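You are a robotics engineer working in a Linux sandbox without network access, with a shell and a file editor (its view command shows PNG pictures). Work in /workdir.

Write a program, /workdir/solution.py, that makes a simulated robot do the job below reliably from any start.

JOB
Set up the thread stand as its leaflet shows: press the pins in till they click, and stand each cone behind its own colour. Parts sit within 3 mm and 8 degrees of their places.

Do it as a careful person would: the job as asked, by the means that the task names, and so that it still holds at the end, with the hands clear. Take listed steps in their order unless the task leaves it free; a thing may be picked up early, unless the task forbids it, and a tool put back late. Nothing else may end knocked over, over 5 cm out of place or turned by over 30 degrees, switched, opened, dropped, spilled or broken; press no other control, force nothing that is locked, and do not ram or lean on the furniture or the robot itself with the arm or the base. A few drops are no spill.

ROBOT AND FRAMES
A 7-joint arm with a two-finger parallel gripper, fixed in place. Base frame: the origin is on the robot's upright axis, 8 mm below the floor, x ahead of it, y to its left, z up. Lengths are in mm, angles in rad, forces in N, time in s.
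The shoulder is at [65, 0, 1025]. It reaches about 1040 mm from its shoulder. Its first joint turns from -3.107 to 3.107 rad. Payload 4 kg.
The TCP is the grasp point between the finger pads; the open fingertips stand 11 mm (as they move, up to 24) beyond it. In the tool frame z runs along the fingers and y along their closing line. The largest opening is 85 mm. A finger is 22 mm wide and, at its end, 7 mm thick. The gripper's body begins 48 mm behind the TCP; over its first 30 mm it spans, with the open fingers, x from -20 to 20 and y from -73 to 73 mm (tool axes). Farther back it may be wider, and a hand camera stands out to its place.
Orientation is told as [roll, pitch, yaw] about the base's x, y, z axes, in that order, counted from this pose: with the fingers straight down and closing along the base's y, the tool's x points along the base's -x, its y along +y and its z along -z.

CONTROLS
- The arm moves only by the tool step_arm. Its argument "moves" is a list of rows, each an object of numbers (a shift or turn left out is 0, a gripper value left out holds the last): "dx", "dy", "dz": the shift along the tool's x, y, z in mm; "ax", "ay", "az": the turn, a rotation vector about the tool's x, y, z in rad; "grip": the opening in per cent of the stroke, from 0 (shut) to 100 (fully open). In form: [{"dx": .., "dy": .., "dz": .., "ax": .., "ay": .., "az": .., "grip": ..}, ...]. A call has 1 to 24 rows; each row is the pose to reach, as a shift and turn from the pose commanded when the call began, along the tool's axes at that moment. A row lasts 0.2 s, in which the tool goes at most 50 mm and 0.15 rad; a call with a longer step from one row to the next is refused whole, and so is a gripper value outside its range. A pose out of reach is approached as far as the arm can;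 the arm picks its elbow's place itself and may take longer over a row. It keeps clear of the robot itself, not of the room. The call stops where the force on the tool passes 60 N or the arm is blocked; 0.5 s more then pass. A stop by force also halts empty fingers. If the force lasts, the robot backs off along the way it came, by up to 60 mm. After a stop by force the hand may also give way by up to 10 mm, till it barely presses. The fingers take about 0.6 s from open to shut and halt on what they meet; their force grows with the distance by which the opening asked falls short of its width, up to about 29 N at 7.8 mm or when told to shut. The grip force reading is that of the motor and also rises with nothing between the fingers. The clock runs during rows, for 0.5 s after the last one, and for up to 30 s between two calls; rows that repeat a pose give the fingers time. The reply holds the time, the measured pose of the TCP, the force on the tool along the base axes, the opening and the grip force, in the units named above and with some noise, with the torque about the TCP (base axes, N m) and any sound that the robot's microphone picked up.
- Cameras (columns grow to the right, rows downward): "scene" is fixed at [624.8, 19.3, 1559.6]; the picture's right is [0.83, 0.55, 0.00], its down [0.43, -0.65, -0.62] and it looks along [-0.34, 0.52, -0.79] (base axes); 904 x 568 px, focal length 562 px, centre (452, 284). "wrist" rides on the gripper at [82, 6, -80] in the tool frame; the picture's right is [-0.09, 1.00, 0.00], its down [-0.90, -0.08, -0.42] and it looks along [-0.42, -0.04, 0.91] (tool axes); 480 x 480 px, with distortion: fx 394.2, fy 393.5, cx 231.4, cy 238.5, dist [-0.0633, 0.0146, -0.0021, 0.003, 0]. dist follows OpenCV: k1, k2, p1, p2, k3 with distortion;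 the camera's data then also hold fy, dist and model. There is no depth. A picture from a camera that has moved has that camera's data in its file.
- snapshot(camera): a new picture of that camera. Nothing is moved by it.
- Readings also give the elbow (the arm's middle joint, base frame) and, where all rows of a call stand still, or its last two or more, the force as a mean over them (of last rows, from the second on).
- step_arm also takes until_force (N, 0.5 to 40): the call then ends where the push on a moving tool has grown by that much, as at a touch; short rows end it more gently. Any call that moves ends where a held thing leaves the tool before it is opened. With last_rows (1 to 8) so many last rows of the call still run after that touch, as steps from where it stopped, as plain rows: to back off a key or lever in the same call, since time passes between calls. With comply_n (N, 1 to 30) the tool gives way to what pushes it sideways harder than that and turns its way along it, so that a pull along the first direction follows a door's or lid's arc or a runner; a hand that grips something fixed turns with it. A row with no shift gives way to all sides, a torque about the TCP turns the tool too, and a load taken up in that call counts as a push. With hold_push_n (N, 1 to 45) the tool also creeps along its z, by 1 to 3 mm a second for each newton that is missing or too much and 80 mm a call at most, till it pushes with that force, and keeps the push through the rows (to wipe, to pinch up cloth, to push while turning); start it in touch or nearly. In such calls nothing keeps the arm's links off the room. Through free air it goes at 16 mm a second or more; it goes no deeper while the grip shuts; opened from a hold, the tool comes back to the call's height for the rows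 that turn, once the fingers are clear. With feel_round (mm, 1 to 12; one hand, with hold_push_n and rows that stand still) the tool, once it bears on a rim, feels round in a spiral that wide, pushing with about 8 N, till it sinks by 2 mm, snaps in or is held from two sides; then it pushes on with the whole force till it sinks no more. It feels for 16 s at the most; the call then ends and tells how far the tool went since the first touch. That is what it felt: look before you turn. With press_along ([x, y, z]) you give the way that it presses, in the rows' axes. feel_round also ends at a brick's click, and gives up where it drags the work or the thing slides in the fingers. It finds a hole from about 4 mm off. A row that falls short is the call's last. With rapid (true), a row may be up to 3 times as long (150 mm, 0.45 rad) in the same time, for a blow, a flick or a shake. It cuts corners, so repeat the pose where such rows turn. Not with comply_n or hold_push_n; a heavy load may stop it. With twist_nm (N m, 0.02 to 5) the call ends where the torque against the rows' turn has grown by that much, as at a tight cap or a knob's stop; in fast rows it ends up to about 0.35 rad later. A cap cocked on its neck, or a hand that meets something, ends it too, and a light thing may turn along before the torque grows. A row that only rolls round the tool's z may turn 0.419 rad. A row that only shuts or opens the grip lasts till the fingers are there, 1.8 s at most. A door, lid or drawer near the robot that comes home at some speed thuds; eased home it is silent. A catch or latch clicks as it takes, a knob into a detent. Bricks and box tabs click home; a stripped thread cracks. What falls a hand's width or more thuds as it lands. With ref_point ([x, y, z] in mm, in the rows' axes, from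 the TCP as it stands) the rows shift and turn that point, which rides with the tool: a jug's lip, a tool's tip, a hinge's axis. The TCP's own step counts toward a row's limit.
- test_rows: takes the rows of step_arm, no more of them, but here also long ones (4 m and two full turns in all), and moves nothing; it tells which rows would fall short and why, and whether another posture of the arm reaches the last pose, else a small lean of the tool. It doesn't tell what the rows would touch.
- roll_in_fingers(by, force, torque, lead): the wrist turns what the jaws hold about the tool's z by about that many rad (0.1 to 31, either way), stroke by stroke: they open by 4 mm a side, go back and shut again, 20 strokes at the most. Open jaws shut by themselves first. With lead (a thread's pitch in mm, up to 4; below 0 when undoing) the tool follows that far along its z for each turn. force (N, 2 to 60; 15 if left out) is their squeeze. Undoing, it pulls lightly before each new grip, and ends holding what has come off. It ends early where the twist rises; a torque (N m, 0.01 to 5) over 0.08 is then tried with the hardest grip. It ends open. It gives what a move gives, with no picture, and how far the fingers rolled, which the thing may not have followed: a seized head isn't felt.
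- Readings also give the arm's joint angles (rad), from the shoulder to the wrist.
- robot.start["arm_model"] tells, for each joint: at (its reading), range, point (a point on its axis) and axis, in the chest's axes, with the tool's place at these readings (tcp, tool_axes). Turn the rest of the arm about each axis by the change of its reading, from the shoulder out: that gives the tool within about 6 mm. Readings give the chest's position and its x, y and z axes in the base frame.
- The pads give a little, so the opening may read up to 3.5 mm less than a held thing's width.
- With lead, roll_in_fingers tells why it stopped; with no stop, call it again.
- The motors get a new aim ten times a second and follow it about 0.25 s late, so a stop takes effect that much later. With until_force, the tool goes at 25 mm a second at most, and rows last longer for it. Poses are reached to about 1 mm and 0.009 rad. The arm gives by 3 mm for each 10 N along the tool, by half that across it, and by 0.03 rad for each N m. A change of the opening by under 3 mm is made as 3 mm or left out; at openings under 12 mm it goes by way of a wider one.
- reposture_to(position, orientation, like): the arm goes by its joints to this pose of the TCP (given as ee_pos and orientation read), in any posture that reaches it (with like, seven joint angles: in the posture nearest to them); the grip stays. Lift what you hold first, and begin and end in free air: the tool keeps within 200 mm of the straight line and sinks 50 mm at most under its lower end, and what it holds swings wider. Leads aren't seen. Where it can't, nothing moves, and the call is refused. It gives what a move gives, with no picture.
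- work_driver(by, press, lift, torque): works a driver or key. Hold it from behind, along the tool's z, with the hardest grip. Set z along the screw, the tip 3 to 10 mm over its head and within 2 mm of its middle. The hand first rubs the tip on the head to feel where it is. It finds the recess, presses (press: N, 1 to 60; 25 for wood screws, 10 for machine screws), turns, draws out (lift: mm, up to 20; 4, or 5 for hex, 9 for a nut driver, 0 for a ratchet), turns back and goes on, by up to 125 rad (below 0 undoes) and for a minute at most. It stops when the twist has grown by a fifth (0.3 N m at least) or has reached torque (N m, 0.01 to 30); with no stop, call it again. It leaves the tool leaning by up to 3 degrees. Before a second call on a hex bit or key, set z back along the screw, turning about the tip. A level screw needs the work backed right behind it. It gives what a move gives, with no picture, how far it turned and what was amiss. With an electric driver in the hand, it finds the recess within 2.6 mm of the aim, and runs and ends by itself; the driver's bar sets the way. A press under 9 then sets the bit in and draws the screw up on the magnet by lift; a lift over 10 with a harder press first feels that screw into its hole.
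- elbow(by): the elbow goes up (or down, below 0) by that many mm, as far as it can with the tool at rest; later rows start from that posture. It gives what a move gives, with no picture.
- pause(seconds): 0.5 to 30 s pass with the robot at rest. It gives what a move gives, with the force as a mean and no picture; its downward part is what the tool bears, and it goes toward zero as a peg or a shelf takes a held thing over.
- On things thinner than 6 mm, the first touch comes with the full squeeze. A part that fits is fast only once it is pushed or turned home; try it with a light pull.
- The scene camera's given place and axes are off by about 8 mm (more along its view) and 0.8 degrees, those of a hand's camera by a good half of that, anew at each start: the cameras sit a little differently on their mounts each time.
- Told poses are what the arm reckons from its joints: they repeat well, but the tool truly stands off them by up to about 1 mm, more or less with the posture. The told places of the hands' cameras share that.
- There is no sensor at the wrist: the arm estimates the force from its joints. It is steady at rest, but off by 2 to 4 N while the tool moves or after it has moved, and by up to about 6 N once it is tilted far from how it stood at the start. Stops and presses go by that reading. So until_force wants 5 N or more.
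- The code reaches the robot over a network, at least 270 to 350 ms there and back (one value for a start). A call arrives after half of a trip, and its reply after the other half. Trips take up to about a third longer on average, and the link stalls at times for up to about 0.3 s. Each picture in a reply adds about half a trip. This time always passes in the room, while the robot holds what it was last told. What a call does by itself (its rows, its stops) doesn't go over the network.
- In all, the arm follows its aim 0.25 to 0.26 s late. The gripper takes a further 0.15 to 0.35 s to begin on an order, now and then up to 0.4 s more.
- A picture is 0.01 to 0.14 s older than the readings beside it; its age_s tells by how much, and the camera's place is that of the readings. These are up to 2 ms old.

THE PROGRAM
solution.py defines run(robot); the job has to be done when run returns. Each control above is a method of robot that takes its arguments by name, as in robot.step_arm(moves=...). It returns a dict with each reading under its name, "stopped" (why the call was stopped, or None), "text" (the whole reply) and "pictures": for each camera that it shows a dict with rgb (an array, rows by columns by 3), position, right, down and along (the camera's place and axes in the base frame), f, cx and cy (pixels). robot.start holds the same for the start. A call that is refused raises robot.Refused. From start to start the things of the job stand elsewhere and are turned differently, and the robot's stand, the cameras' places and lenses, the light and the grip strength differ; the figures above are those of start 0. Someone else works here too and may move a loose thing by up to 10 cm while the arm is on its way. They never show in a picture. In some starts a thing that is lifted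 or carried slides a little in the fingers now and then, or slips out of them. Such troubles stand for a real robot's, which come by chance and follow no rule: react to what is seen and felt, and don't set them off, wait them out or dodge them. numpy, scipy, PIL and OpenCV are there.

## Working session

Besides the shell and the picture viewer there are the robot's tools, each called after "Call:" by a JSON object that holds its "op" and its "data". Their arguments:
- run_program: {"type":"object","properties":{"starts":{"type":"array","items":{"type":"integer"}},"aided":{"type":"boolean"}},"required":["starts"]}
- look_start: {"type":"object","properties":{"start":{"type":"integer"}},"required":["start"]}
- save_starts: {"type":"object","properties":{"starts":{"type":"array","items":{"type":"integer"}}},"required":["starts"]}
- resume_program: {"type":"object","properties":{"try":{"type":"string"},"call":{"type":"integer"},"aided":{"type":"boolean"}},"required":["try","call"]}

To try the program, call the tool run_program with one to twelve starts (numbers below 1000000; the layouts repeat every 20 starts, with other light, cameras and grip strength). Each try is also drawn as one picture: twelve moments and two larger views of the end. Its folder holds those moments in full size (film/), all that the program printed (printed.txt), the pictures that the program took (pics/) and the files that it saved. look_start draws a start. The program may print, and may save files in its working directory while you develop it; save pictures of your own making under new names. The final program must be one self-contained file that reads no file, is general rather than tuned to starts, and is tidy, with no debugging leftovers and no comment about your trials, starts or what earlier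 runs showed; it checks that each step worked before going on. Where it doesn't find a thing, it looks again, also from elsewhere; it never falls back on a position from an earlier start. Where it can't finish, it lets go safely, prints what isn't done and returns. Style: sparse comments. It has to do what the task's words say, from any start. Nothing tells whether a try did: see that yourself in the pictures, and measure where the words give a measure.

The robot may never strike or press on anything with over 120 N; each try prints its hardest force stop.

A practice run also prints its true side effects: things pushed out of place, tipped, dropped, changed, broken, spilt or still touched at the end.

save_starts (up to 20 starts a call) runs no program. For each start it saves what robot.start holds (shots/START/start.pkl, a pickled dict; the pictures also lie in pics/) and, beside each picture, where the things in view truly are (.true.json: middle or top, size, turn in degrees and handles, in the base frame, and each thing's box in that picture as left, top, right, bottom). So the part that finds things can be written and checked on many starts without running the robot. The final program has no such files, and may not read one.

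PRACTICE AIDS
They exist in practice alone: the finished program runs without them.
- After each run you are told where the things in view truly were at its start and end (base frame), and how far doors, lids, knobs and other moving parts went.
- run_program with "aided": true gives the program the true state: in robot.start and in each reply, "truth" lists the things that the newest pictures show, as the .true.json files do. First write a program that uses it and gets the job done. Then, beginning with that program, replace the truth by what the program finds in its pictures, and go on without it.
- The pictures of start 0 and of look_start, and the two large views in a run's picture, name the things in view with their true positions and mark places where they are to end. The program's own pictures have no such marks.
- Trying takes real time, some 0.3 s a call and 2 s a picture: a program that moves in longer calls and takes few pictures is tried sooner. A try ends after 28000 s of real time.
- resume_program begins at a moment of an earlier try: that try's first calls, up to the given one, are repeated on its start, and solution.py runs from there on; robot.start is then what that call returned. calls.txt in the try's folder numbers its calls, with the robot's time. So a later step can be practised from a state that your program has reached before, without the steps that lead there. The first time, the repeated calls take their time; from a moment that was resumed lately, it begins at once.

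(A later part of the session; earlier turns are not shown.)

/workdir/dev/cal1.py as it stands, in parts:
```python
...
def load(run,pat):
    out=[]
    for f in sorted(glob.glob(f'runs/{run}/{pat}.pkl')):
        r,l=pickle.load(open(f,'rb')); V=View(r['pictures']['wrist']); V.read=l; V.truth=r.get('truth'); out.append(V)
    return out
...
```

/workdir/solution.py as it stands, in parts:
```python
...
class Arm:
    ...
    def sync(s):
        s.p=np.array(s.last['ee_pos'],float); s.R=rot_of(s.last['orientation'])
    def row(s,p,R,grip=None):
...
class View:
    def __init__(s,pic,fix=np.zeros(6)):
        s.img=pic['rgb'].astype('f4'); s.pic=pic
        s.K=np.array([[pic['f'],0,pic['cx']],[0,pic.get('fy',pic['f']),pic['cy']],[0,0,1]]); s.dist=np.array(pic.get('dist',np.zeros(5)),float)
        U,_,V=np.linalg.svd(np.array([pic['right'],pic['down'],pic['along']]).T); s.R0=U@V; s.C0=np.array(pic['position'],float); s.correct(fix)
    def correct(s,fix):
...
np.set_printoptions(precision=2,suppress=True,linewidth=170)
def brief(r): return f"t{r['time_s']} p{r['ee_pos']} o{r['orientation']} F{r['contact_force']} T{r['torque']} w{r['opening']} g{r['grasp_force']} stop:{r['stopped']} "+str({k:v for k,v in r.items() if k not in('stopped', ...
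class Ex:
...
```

View /workdir/tmp/b.png

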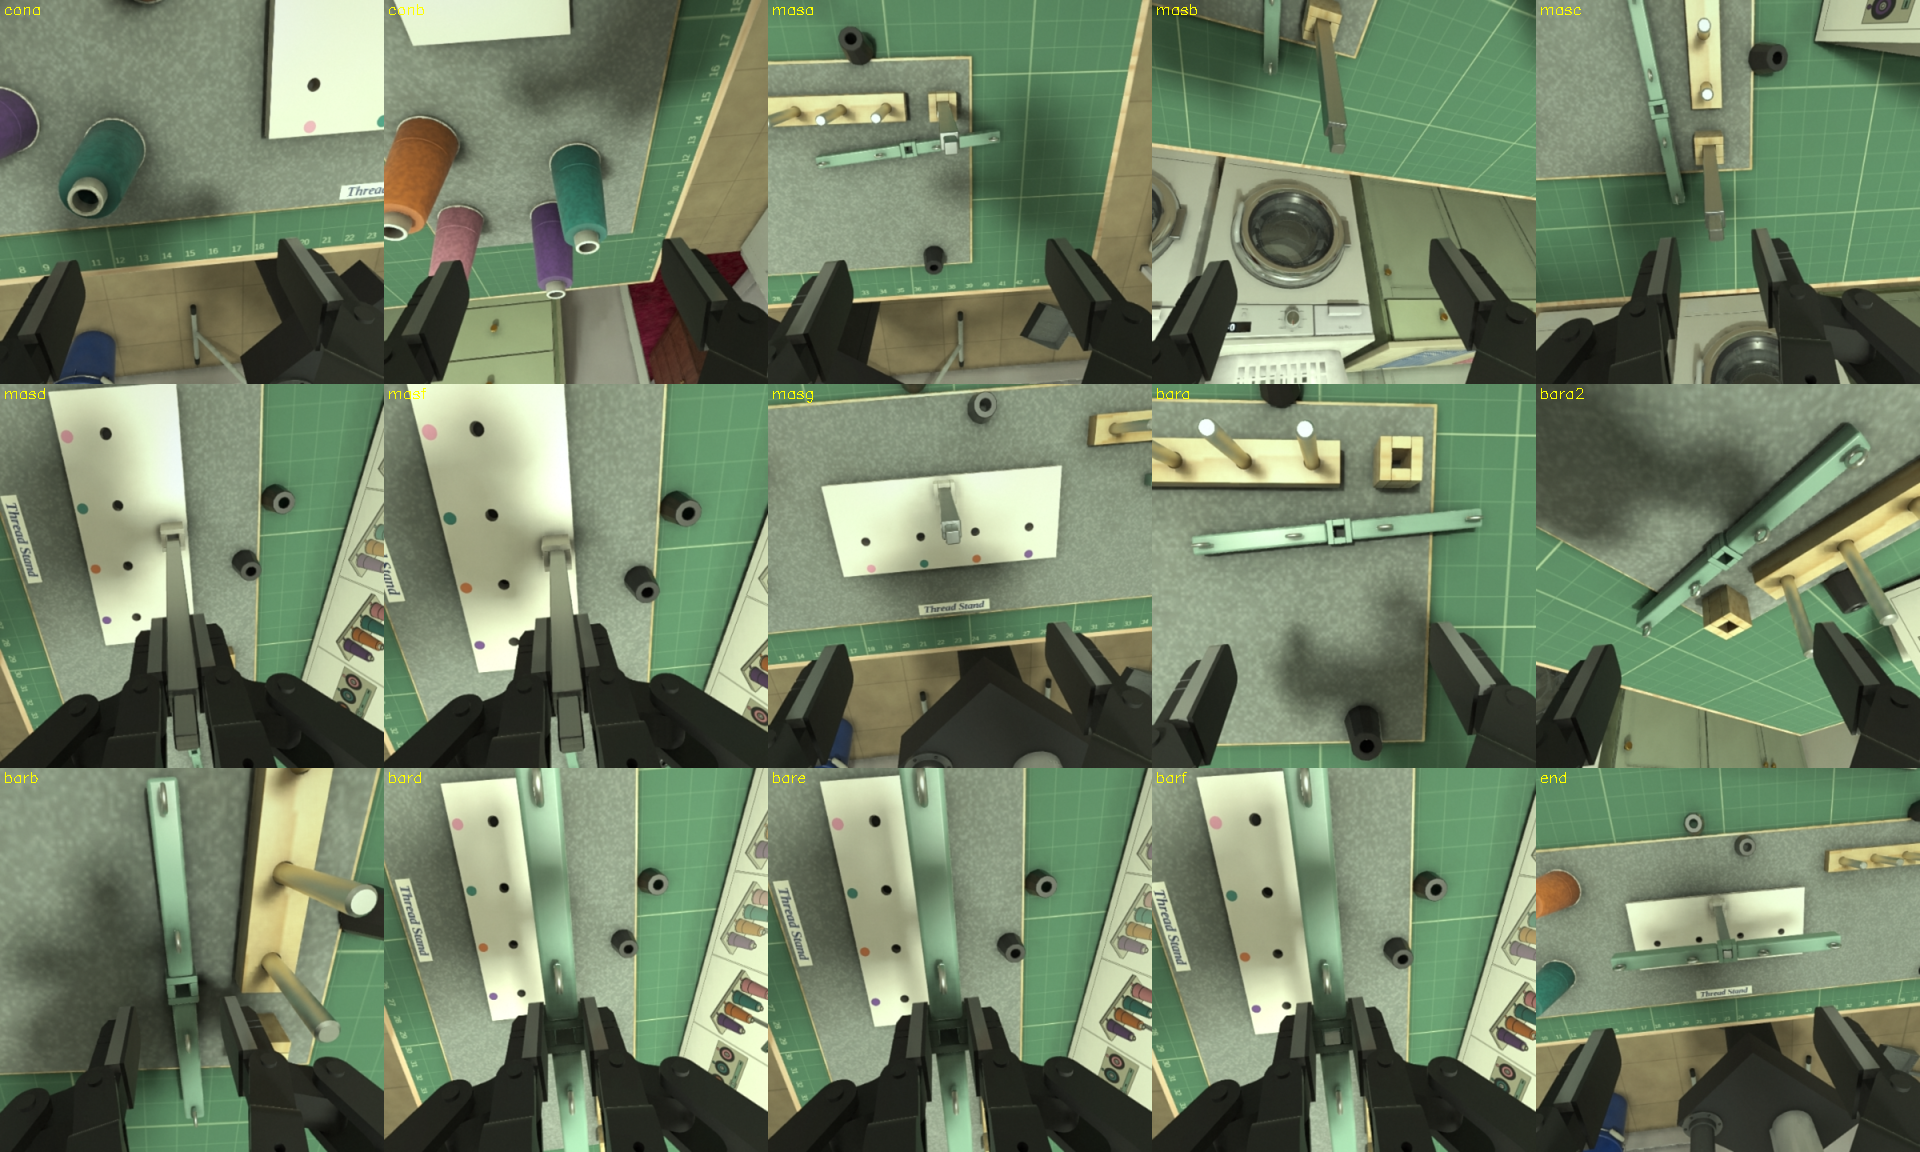

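```bash
cd /workdir
mkdir -p src; cat > src/p1_geom.py <<'E'
"""Sets up the thread stand in the leaflet's order: pins, holders, cones, mast, guide bar."""
import copy
import itertools

import cv2
import numpy as np
from scipy import ndimage
from scipy.optimize import least_squares, linear_sum_assignment
from scipy.spatial.transform import Rotation

X, Y, Z = np.eye(3)
DOWN = np.diag([-1.0, 1.0, -1.0])

# The kit's proportions, in mm at a pin pitch of 66. Its scale and place are measured.
# Board frame: origin on the felt under the plate, x along the holes, y from dots to socket.
BOARD = (430, 140, 8)
PLATE = (135, 55.5, 18)
HOLES = np.array([[x, -13, 18] for x in (-99, -33, 33, 99)], float)
DOTS = HOLES + [0, -35, 0.4]
SOCKET = np.array([0, 39, 46.0])
RACK = np.array([[189 + 48 * k, 90, 0] for k in range(4)], float)
BLOCK = np.array([394, 90, 0.0])
HOLE_DEPTH = 12
TENON = 16


def unit(v):
    return v / np.maximum(np.linalg.norm(v, axis=-1, keepdims=True), 1e-9)


def norm(v):
    return np.linalg.norm(v, axis=-1)


def turn(rotvec):
    return Rotation.from_rotvec(rotvec).as_matrix()


def rotvec(R):
    return Rotation.from_matrix(R).as_rotvec()


def swing(a, b):
    """Rotation vector of the shortest turn from direction a to direction b."""
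    w = np.cross(a, b)
    return unit(w) * np.arctan2(norm(w), a @ b)


def heading(v):
    return np.arctan2(v[1], v[0])


def circle(x, y, z, r):
    a = np.linspace(0, 2 * np.pi, int(np.clip(2.2 * r, 20, 36)), endpoint=False)
    return np.c_[x + r * np.cos(a), y + r * np.sin(a), z + 0 * a, -np.sin(a), np.cos(a), 0 * a]


def line(a, b):
    a, b = np.array(a, float), np.array(b, float)
    n = int(np.clip(1.5 * norm(b - a) ** 0.5, 4, 20))
    return np.c_[a + (b - a) * np.arange(1, n + 1)[:, None] / (n + 1), np.tile(unit(b - a), (n, 1))]


def square(x, y, z, half):
    c = [(x + i * half, y + j * half, z) for i, j in ((1, 1), (-1, 1), (-1, -1), (1, -1))]
    return np.vstack([line(c[k - 1], c[k]) for k in range(4)])


def box_planes(lo, hi):
    return np.c_[np.r_[np.eye(3), -np.eye(3)], np.r_[hi, -lo]]


def hidden(points, eye, solids):
    """Which points lie behind one of the convex solids (rows n, d with n.x <= d)."""
    out = np.zeros(len(points), bool)
    for planes in solids:
        a = points @ planes[:, :3].T - planes[:, 3] + 0.05
        b = planes[:, :3] @ eye - planes[:, 3] + 0.05
        t = a / np.where(a == b, 1e-9, a - b)
        enter = np.where(a > b, t, 0).max(1)
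        leave = np.where(a < b, t, 1).min(1)
        out |= np.maximum(enter, 0) < np.minimum(leave, 1)
    return out


class Shape:
    """Frusta (z0, r0, z1, r1) about z, boxes (x0, x1, y0, y1, z0, z1) and marks drawn on them."""

    def __init__(self, rounds=(), boxes=(), marks=()):
        self.rounds = rounds
        self.solids = []
        edges, skin = list(marks), []
        a = np.linspace(0, 2 * np.pi, 24, endpoint=False)
        for z0, r0, z1, r1 in rounds:
            k = (r1 - r0) / (z1 - z0)
            sides = np.c_[np.cos(a), np.sin(a), -0.99 * k + 0 * a, 0.99 * (r0 - k * z0) + 0 * a]
            self.solids.append(np.r_[sides, [[0, 0, 1, z1], [0, 0, -1, -z0]]])
            edges += [circle(0, 0, z0, r0), circle(0, 0, z1, r1)]
            for z in np.linspace(z0, z1, int((z1 - z0) / 12) + 2):
                skin.append(circle(0, 0, z, r0 + k * (z - z0))[::3, :3])
        for box in boxes:
            lo, hi = np.array(box, float).reshape(3, 2).T
            self.solids.append(box_planes(lo, hi))
            for p, q in itertools.combinations(np.array(list(itertools.product(*zip(lo, hi)))), 2):
                if (p != q).sum() == 1:
                    edges.append(line(p, q))
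                    skin.append(np.linspace(p, q, int(norm(q - p) / 10) + 2))
        self.edges = np.vstack(edges)
        self.skin = np.unique(np.vstack(skin).round(2), axis=0)
        self.height = self.skin[:, 2].max()

    def outline(self, eye):
        """Points and tangents of the edges that show from the eye."""
        edges = [self.edges]
        for z0, r0, z1, r1 in self.rounds:
            cosine = (r0 + (r1 - r0) * (eye[2] - z0) / (z1 - z0)) / max(norm(eye[:2]), 1e-6)
            if abs(cosine) < 1 and z1 - z0 > 5:
                for a in heading(eye) + np.arccos(cosine) * np.array([1, -1]):
                    c, s = np.cos(a), np.sin(a)
                    edges.append(line((r0 * c, r0 * s, z0), (r1 * c, r1 * s, z1)))
        edges = np.vstack(edges)
        return edges[~hidden(edges[:, :3], eye, self.solids)]


SHAPES = {
    "plate": Shape(boxes=[(-135, 135, -55.5, 55.5, 17.9, 18), (-11.4, 11.4, 27.6, 50.4, 18, 46)],
                   marks=[circle(*p, 5.4) for p in np.r_[HOLES, DOTS]] + [square(*SOCKET, 6.4)]),
    "rack": Shape(boxes=[(168, 354, 76, 104, 0, 14), (380.5, 407.5, 76.5, 103.5, 0, 30)]),
    "pin": Shape(rounds=[(0, 5, 80, 5)]),
    "holder": Shape(rounds=[(0, 15.2, 30, 11.4)], marks=[circle(0, 0, 30, 6)]),
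    "cone": Shape(rounds=[(0, 28, 2, 28), (2, 27, 100, 18), (100, 10.5, 110, 10)],
                  marks=[circle(0, 0, 110, 7)]),
    "mast": Shape(boxes=[(-6, 6, -6, 6, 0, 170), (-4, 4, -4, 4, 170, 186)]),
    "bar": Shape(boxes=[(-108, -9, -7.5, 7.5, 0, 16), (9, 108, -7.5, 7.5, 0, 16), (-9, 9, -9, 9, 0, 16)],
                 marks=[square(0, 0, 16, 4.8)]),
}


class Part:
    """A shape at a pose; its origin is the middle of its foot."""

    def __init__(self, kind, scale, p, R=np.eye(3)):
        self.kind, self.shape, self.scale = kind, SHAPES[kind], scale
        self.p, self.R = np.array(p, float), R
        self.score = 0.0
        self.colour = None

    def at(self, local):
        return self.p + self.scale * np.asarray(local) @ self.R.T

    def local(self, points):
        return (points - self.p) @ self.R / self.scale

    def posed(self, p, R):
        part = copy.copy(self)
        part.p, part.R = np.array(p, float), R
        return part

    def carried(self, p, R):
        """The part, so far given in the frame (p, R), in that frame's parent."""
        return self.posed(p + R @ self.p, R @ self.R)

    def seen_from(self, p, R):
        return self.posed(R.T @ (self.p - p), R.T @ self.R)

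    def nudged(self, step, pivot):
        Q = turn(step[3:])
        return self.posed(pivot + step[:3] + Q @ (self.p - pivot), Q @ self.R)

    @property
    def middle(self):
        return self.at(Z * self.shape.height / 2)

    @property
    def top(self):
        return self.at(Z * self.shape.height)

    @property
    def skin(self):
        return self.at(self.shape.skin)

    @property
    def tilt(self):
        return np.arccos(np.clip(self.R[2, 2], -1, 1))


def fingertip(opening):
    """How far the fingertips stand beyond the TCP."""
    return np.sqrt(57.5 ** 2 - (opening / 2 - 5.7) ** 2) - 33


def hand_boxes(opening, whole=True):
    """The hand as boxes (centre, axes, half size) in the tool frame; the pads come first."""
    def plain(*box):
        lo, hi = np.array(box, float).reshape(3, 2).T
        return (lo + hi) / 2, np.eye(3), abs(hi - lo) / 2

    def link(a, b, half_x):
        d = unit(b - a)
        return (a + b) / 2, np.array([X, d, np.cross(X, d)]).T, np.array([half_x, norm(b - a) / 2 + 5, 6.5])

    w, tip = opening / 2, fingertip(opening)
    root, knuckle = np.array([0, 13.2, -77.5]), np.array([0, w + 7.5, tip - 44.5])
    shut = np.arctan2(37, 44) - np.arctan2(*(knuckle - root)[1:])
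    drive = np.array([0, 30.6, -83.5])
    chain = np.array([root, knuckle, knuckle + [0, 18, -6.5], drive + turn(X * shut) @ [0, 31.5, -3.8], drive])
    boxes = [plain(-11, 11, s * w, s * (w + 7), tip - 38, tip) for s in (1, -1)]
    for s in (1, -1):
        boxes.append(plain(-8, 8, s * (w + 7), s * (w + 13.5), tip - 45, tip - 6))
        joints = chain * [1, s, 1]
        boxes += [link(joints[k], joints[k + 1], 14 if k else 19.5) for k in range(4)]
    boxes.append(plain(-20, 20, -36, 36, -105, -50))
    if whole:
        boxes += [plain(-39, 39, -25, 25, -340, -100), plain(-25, 25, -43, 43, -340, -76),
                  plain(-58, -30, -21, 21, -124, -84), plain(58, 104, -24, 24, -120, -76),
                  plain(35, 70, -12, 12, -132, -102), plain(35, 88, -48, 48, -172, -141)]
    return boxes
E
cat > src/p2_vision.py <<'E'


class View:
    """A picture with its camera; `fix` corrects the camera's told place and axes."""

    def __init__(self, picture, fix=np.zeros(6), mount=None, opening=None):
        self.rgb = picture["rgb"].astype(np.float32)
        self.focal = np.array([picture["f"], picture.get("fy", picture["f"])])
        self.centre = np.array([picture["cx"], picture["cy"]])
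        self.dist = np.array(picture.get("dist", np.zeros(5)), float)
        u, _, vt = np.linalg.svd(np.array([picture["right"], picture["down"], picture["along"]]).T)
        self.told = np.array(picture["position"], float), u @ vt
        self.correct(fix)
        self.fingers = []
        if mount is not None:
            R = self.told[1] @ mount[1].T
            self.tool = self.told[0] - R @ mount[0], R
            for centre, axes, half in hand_boxes(opening, whole=False):
                planes = box_planes(-half - 0.3, half + 0.3)
                normals = planes[:, :3] @ (R @ axes).T
                self.fingers.append(np.c_[normals, planes[:, 3] + normals @ (self.tool[0] + R @ centre)])
        self.smooth = cv2.GaussianBlur(self.rgb, (0, 0), 0.8)
        gx, gy = (cv2.Sobel(self.smooth, -1, *d, scale=1 / 8) for d in ((1, 0), (0, 1)))
        xx, yy, xy = (gx * gx).mean(2), (gy * gy).mean(2), (gx * gy).mean(2)
        total = xx + yy + (1.2 + 0.035 * self.smooth.mean(2)) ** 2
        self.grain = np.stack([(xx - yy) / total, 2 * xy / total], -1)

    def correct(self, fix):
        p, R = self.told
        self.eye, self.R = p + R @ fix[3:], R @ turn(fix[:3])

    def project(self, points):
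        q = (points - self.eye) @ self.R
        depth = np.maximum(q[..., 2], 1.0)
        x, y = q[..., 0] / depth, q[..., 1] / depth
        k1, k2, p1, p2, k3 = self.dist
        r = np.minimum(x * x + y * y, 1.6)
        g = 1 + r * (k1 + r * (k2 + r * k3))
        return self.centre + self.focal * np.stack([x * (g + 2 * p1 * y + 2 * p2 * x) + p2 * r,
                                                    y * (g + 2 * p2 * x + 2 * p1 * y) + p1 * r], -1)

    def onto(self, pixels, z):
        """Where the pixels' rays meet the level z."""
        flat = (np.array(pixels, float).reshape(-1, 1, 2) - self.centre) / self.focal
        flat = cv2.undistortPoints(flat, np.eye(3), self.dist)[:, 0]
        rays = np.c_[flat, np.ones(len(flat))] @ self.R.T
        return self.eye + rays * ((z - self.eye[2]) / rays[:, 2:])

    def framed(self, pixels, margin=3):
        h, w = self.rgb.shape[:2]
        x, y = pixels[..., 0], pixels[..., 1]
        return (x > margin) & (y > margin) & (x < w - 1 - margin) & (y < h - 1 - margin)

    def shows(self, points, blockers=()):
        ok = self.framed(self.project(points)) & ~hidden(points, self.eye, self.fingers)
        for part in blockers:
            ok &= ~hidden(part.local(points), part.local(self.eye), part.shape.solids)
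        return ok

    def sample(self, pixels, image=None):
        image = self.rgb if image is None else image
        where = [pixels[..., 1], pixels[..., 0]]
        return np.stack([ndimage.map_coordinates(image[..., k], where, order=1, mode="nearest")
                         for k in range(image.shape[2])], -1)

    def colours(self, points):
        return self.sample(self.project(points), self.smooth)

    def outline(self, part, blockers=()):
        """The part's visible edge points, their pixels and the edges' normals in the picture."""
        edges = part.shape.outline(part.local(self.eye))
        edges = edges[self.shows(part.at(edges[:, :3]), blockers)]
        points = part.at(edges[:, :3])
        pixels = self.project(points)
        along = unit(self.project(points + 0.1 * edges[:, 3:] @ part.R.T) - pixels)
        return points, pixels, np.c_[-along[:, 1], along[:, 0]]

    def support(self, points, normals):
        """How well the picture's edges agree with these, from -1 to 1 for each."""
        pixels = self.project(points)
        inside = self.framed(pixels)
        ij = np.where(inside[..., None], pixels + 0.5, 0).astype(int)
        grain = self.grain[ij[..., 1], ij[..., 0]]
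        nx, ny = normals[..., 0], normals[..., 1]
        return inside * (grain[..., 0] * (nx * nx - ny * ny) + grain[..., 1] * 2 * nx * ny)

    def edge_offsets(self, pixels, normals, window):
        """For each pixel: the distance along its normal to the likeliest edge, and a weight."""
        t = np.arange(-window - 2, window + 2.01, 0.5)
        along = np.c_[normals[:, 1], -normals[:, 0]]
        spots = pixels[:, None] + normals[:, None] * t[:, None]
        profile = sum(self.sample(spots + k * along[:, None]) for k in (-1.2, 0, 1.2)) / 3
        slope = ndimage.gaussian_filter1d(profile, 1.3, axis=1, order=1, mode="nearest")
        slope = 2 * np.sqrt((slope ** 2).mean(2))
        strength = slope / (1.2 + 0.035 * profile.mean(2))
        trust = strength ** 2 / (1 + strength ** 2)
        peak = (slope > np.roll(slope, 1, 1)) & (slope >= np.roll(slope, -1, 1)) & (abs(t) <= window)
        merit = peak * trust * strength ** 0.25 * np.exp(-(t / window) ** 2)
        k, i = np.clip(merit.argmax(1), 1, len(t) - 2), np.arange(len(pixels))
        a, b, c = slope[i, k - 1], slope[i, k], slope[i, k + 1]
        shift = np.clip(0.25 * (c - a) / np.maximum(2 * b - a - c, 1e-6), -0.25, 0.25)
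        return t[k] + shift, peak[i, k] * trust[i, k]


def near_sight(part, view, others):
    """The other parts that could hide some of this one."""
    def cone_of(thing):
        ray = thing.middle - view.eye
        return unit(ray), norm(thing.skin[::5] - thing.middle).max() / norm(ray)

    ray, spread = cone_of(part)
    return [o for o in others for r, s in [cone_of(o)] if norm(r - ray) < 1.2 * (s + spread)]


def rate(part, views, steps, pivot, others=()):
    """Edge support of the part after each of the steps (shift, turn about the pivot)."""
    total, count = np.zeros(len(steps)), 0
    turns = turn(steps[:, 3:]) if steps[:, 3:].any() else None
    for view in views:
        points, _, normals = view.outline(part, near_sight(part, view, others))
        if len(points) < 8:
            continue
        skip = max(1, int(len(points) * len(steps) / 40000) if len(points) > 100 else 1)
        points, normals = points[::min(skip, len(points) // 50 or 1)], normals[::min(skip, len(points) // 50 or 1)]
        moved = points if turns is None else pivot + (points - pivot) @ turns.transpose(0, 2, 1)
        total += view.support(moved + steps[:, None, :3], normals).sum(1)
        count += len(points)
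    return total / (count + 10)


def search(part, views, spread, pivot=None, frame=np.eye(3), others=(), count=700, pull=0.02):
    """The best supported pose within +-spread (shifts and turns in the frame's axes)."""
    pivot = part.middle if pivot is None else pivot
    rng = np.random.default_rng(0)
    best = np.zeros((1, 6))
    for width, n in ((1, count), (0.3, count // 2), (0.1, count // 3)):
        tries = best[rng.integers(len(best), size=n)] + width * rng.uniform(-1, 1, (n, 6))
        tries = np.r_[best, tries] * (np.array(spread) > 0)
        steps = ((tries * spread).reshape(-1, 3) @ frame.T).reshape(-1, 6)
        order = np.argsort(pull * (tries ** 2).sum(1) - rate(part, views, steps, pivot, others))
        best = tries[order[:6]]
    return part.nudged(steps[order[0]], pivot)


def fit(part, views, sigma, pivot=None, frame=np.eye(3), others=(), prior=None, windows=(3.5, 2.5, 2, 1.5)):
    """Pulls the part's outline onto the pictures' edges; sigma is its freedom about the prior."""
    prior = part if prior is None else prior
    anchor = prior.middle if pivot is None else pivot
    hinge = prior.local(anchor)
    stiff = np.kron(np.eye(2), frame.T) / np.maximum(sigma, 1e-4)[:, None]
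    blockers = [near_sight(part, view, others) for view in views]
    score = 0.0
    for window in windows:
        pivot = part.at(hinge)
        rows, offsets, trust = [np.zeros((0, 6))], [[]], [[]]
        for view, hiding in zip(views, blockers):
            points, pixels, normals = view.outline(part, hiding)
            if len(points):
                d, w = view.edge_offsets(pixels, normals, window)
                g = np.stack([((view.project(points + 0.1 * e) - pixels) * normals).sum(1) for e in (X, Y, Z)], 1) * 10
                rows.append(np.c_[g, np.cross(points - pivot, g)])
                offsets.append(d)
                trust.append(w)
        J, d, w = np.vstack(rows), np.concatenate(offsets), np.concatenate(trust)
        drift = stiff @ np.r_[pivot - anchor, rotvec(part.R @ prior.R.T)]
        step = np.zeros(6)
        for soft in (window, window / 2, window / 3):
            k = w / (1 + ((d - J @ step) / soft) ** 2)
            step = np.linalg.solve((J.T * k) @ J + stiff.T @ stiff, J.T @ (k * d) - stiff.T @ drift)
        part = part.nudged(step, pivot)
        score = (w * np.exp(-((d - J @ step) / 0.9) ** 2)).sum() / (len(d) + 10)
    part.score = score
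    return part
E
cat > dev/tv.py <<'E'
import pickle,glob,sys,os,time
for f in sorted(glob.glob('/workdir/src/p[1-5]_*.py')): exec(compile(open(f).read(),f,'exec'))
np.set_printoptions(precision=2,suppress=True,linewidth=170)
def rot_of(o): return Rotation.from_euler('xyz',o).as_matrix()@DOWN
def loadv(run,pat,fix=np.zeros(6)):
    out=[]
    for f in sorted(glob.glob(f'/workdir/runs/{run}/{pat}.pkl')):
        r,l=pickle.load(open(f,'rb')); pic=r['pictures']['wrist']; V=View(pic); R=rot_of(l['orientation'])
        V=View(pic,fix,(R.T@(V.eye-l['ee_pos']),R.T@V.R),l['opening']); V.truth=r.get('truth'); V.name=os.path.basename(f)[:-4]; out.append(V)
    return out
def crop(V,parts,size=400,others=(),gamma=0.7,pad=14,around=None):
    px=[V.outline(p,others)[1] for p in parts]; a=np.vstack(px) if around is None else V.project(around)
    if len(a)==0: return np.zeros((size,size,3),'u1')
    c=(a.min(0)+a.max(0))/2; h=(a.max(0)-a.min(0)).max()/2+pad; k=size/2/h
    M=np.array([[k,0,size/2-k*c[0]],[0,k,size/2-k*c[1]]])
    im=cv2.warpAffine((255*(V.rgb/255)**gamma)[...,::-1].copy(),M,(size,size),flags=cv2.INTER_CUBIC).clip(0,255).astype('u1')
    for q,col in zip(px,itertools.cycle([(0,0,255),(255,255,0),(0,255,255)])):
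        for u in q@M[:,:2].T+M[:,2]: cv2.circle(im,(int(u[0]*8),int(u[1]*8)),7,col,-1,cv2.LINE_AA,3)
    cv2.putText(im,'%s %.2f'%(getattr(V,'name',''),parts[0].score),(3,12),0,0.4,(0,255,255),1)
    return im
def mont(ims,cols,out='/workdir/tmp/a.png'):
    ims=list(ims)
    while len(ims)%cols: ims.append(ims[0]*0)
    cv2.imwrite(out,np.vstack([np.hstack(ims[i:i+cols]) for i in range(0,len(ims),cols)]))
E
cat > dev/t1.py <<'E'
from tv import *
fix,s,a,c=pickle.load(open('/workdir/runs/011_start1/calib.pkl','rb')); ims=[]
def T(kind,xy,yaw,Vs,z=0,around=None):
    P=Part(kind,s,[*xy,c[2]+z*s],turn(Z*np.radians(yaw))); t=time.time()
    r=0.1*(kind in('mast','bar','plate','rack'))
    P=search(P,Vs,[3,3,0,0,0,r/3]); P=fit(P,Vs,[9,9,.5,.01,.01,r]); print(kind,P.p,P.R[:,2],P.score,time.time()-t)
    for V in Vs: ims.append(crop(V,[P],380,around=None if around is None else P.at(around)))
T('cone',(104,588),0,loadv('011_start1','con?',fix))
T('mast',(650,226),-43,loadv('011_start1','mas[abc]',fix),around=[[-9,-9,165],[9,9,165],[0,0,190]])
T('bar',(589,222),-40,loadv('011_start1','bar[ab]*',fix),around=[[-40,-9,0],[40,9,16]])
T('holder',(493,101),0,loadv('010_start1','hol3[ab]',fix))
T('rack',c[:2],np.degrees(a),loadv('010_start1','hol2a',fix))
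T('plate',c[:2],np.degrees(a),loadv('010_start1','cal02',fix))
T('pin',(513,367),0,loadv('008_start1','pin0[abc]',fix))
mont(ims,5)
E
cd dev; python3 t1.py
```

```text
cone [103.33 587.68 752.54] [ 0.01 -0.    1.  ] 0.5548912306034184 0.04563760757446289
mast [649.58 226.7  753.  ] [0. 0. 1.] 0.4053256593613541 0.05131936073303223
bar [589.33 221.98 751.39] [0.01 0.01 1.  ] 0.51668540519776 0.06118369102478027
holder [493.23 101.15 752.95] [-0. -0.  1.] 0.5446142932872591 0.0292818546295166
rack [322.25 432.72 752.84] [0. 0. 1.] 0.3557731394090998 0.019960641860961914
plate [325.34 437.96 752.72] [0. 0. 1.] 0.7969866348093865 0.028964996337890625
pin [513.3  367.47 752.12] [ 0. -0.  1.] 0.5148541444833695 0.03885293006896973
```

View /workdir/tmp/a.png

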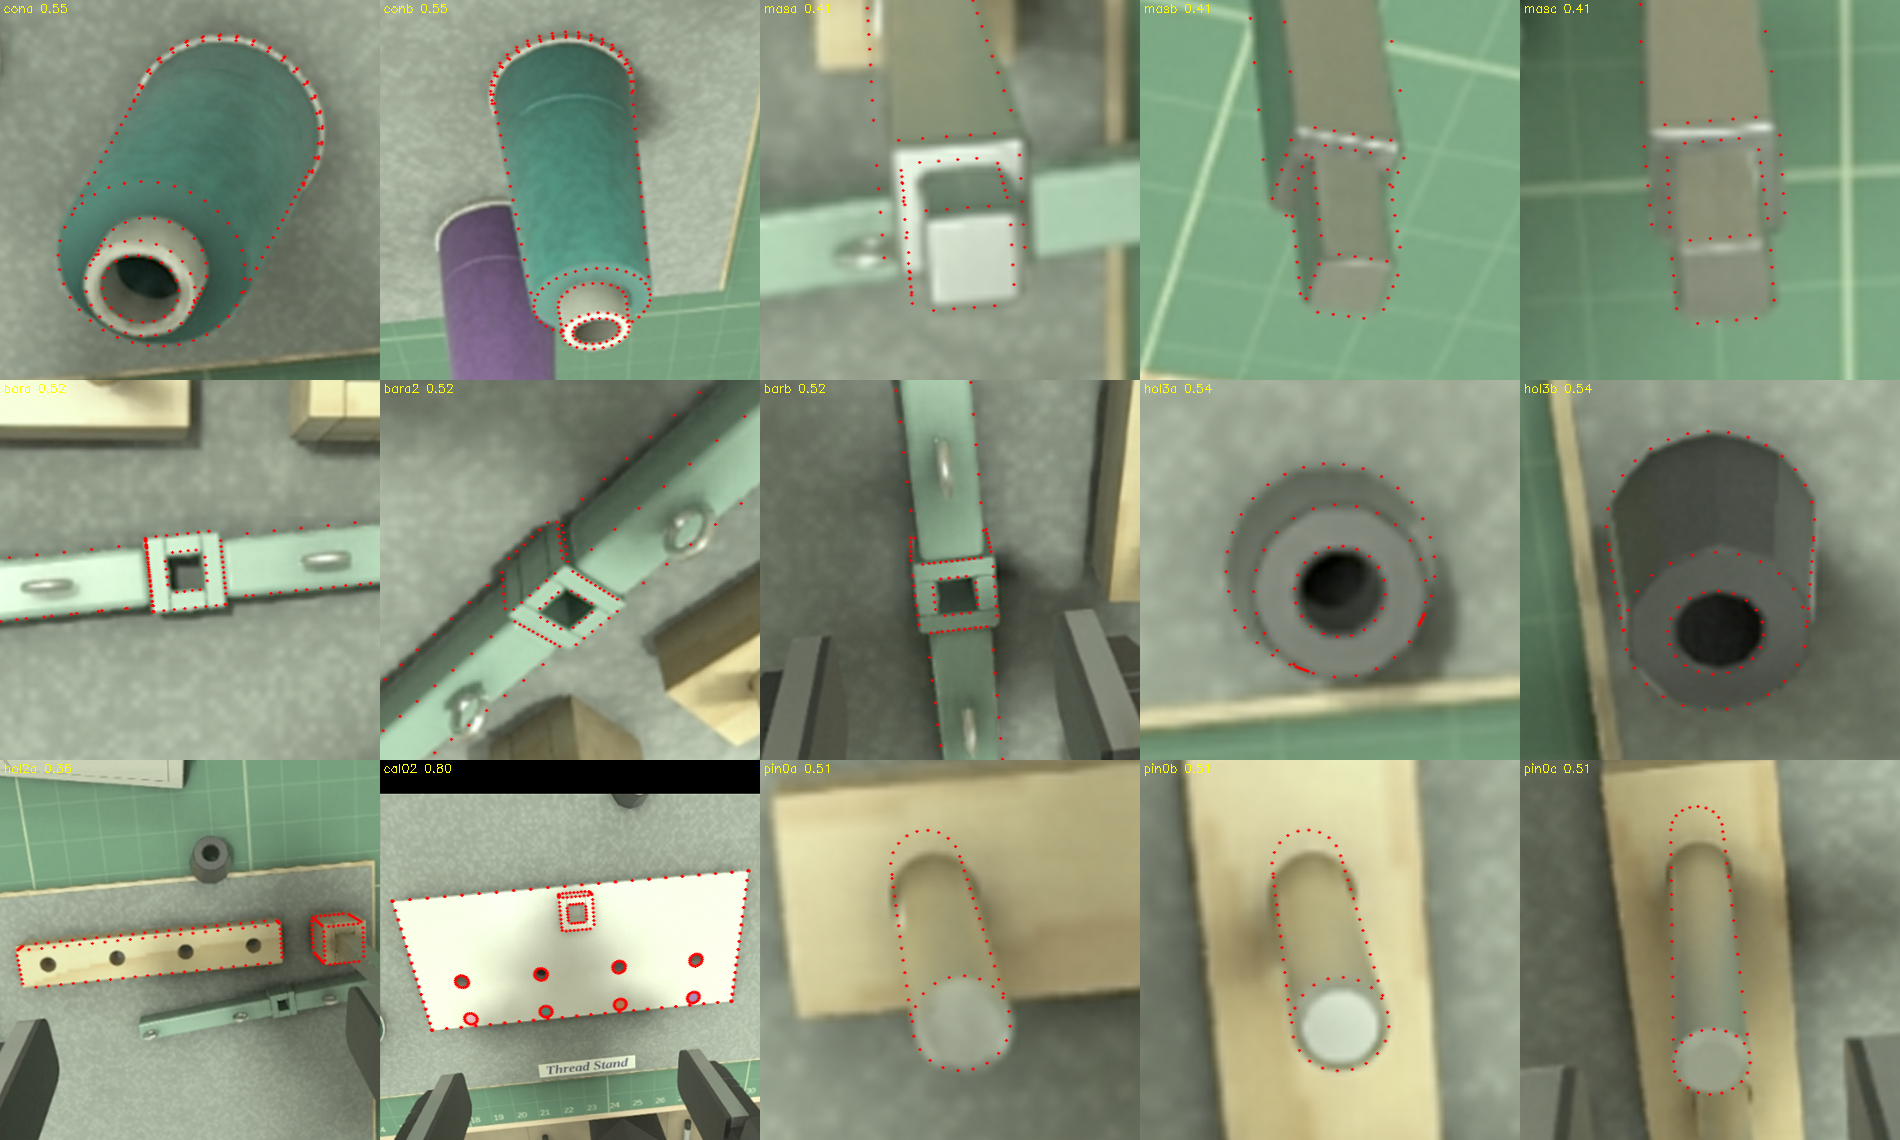

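```bash
cd /workdir && ls && ls src dev tmp runs
```

```text
dev
pics
runs
shots
solution.py
src
start0
tmp
dev:
base0.py
cal1.py
cal2.py
ex1.py
ex2.py
ex3.py
ex4.py
ex5.py
ex6.py
t1.py
tv.py
vis0.py

runs:
002_start1
003_start1
005_start0
005_start10
005_start3
005_start35
005_start41
005_start8
006_start1
007_start1
008_start1
009_start1
010_start1
010_start16
010_start7
011_start1

src:
p1_geom.py
p2_vision.py

tmp:
a.png
b.png
hand.py
m0.png
m1.png
m2.png
m3.png
m4.png
mont.py
show.py
sock.py
t2.py
tab.py
```

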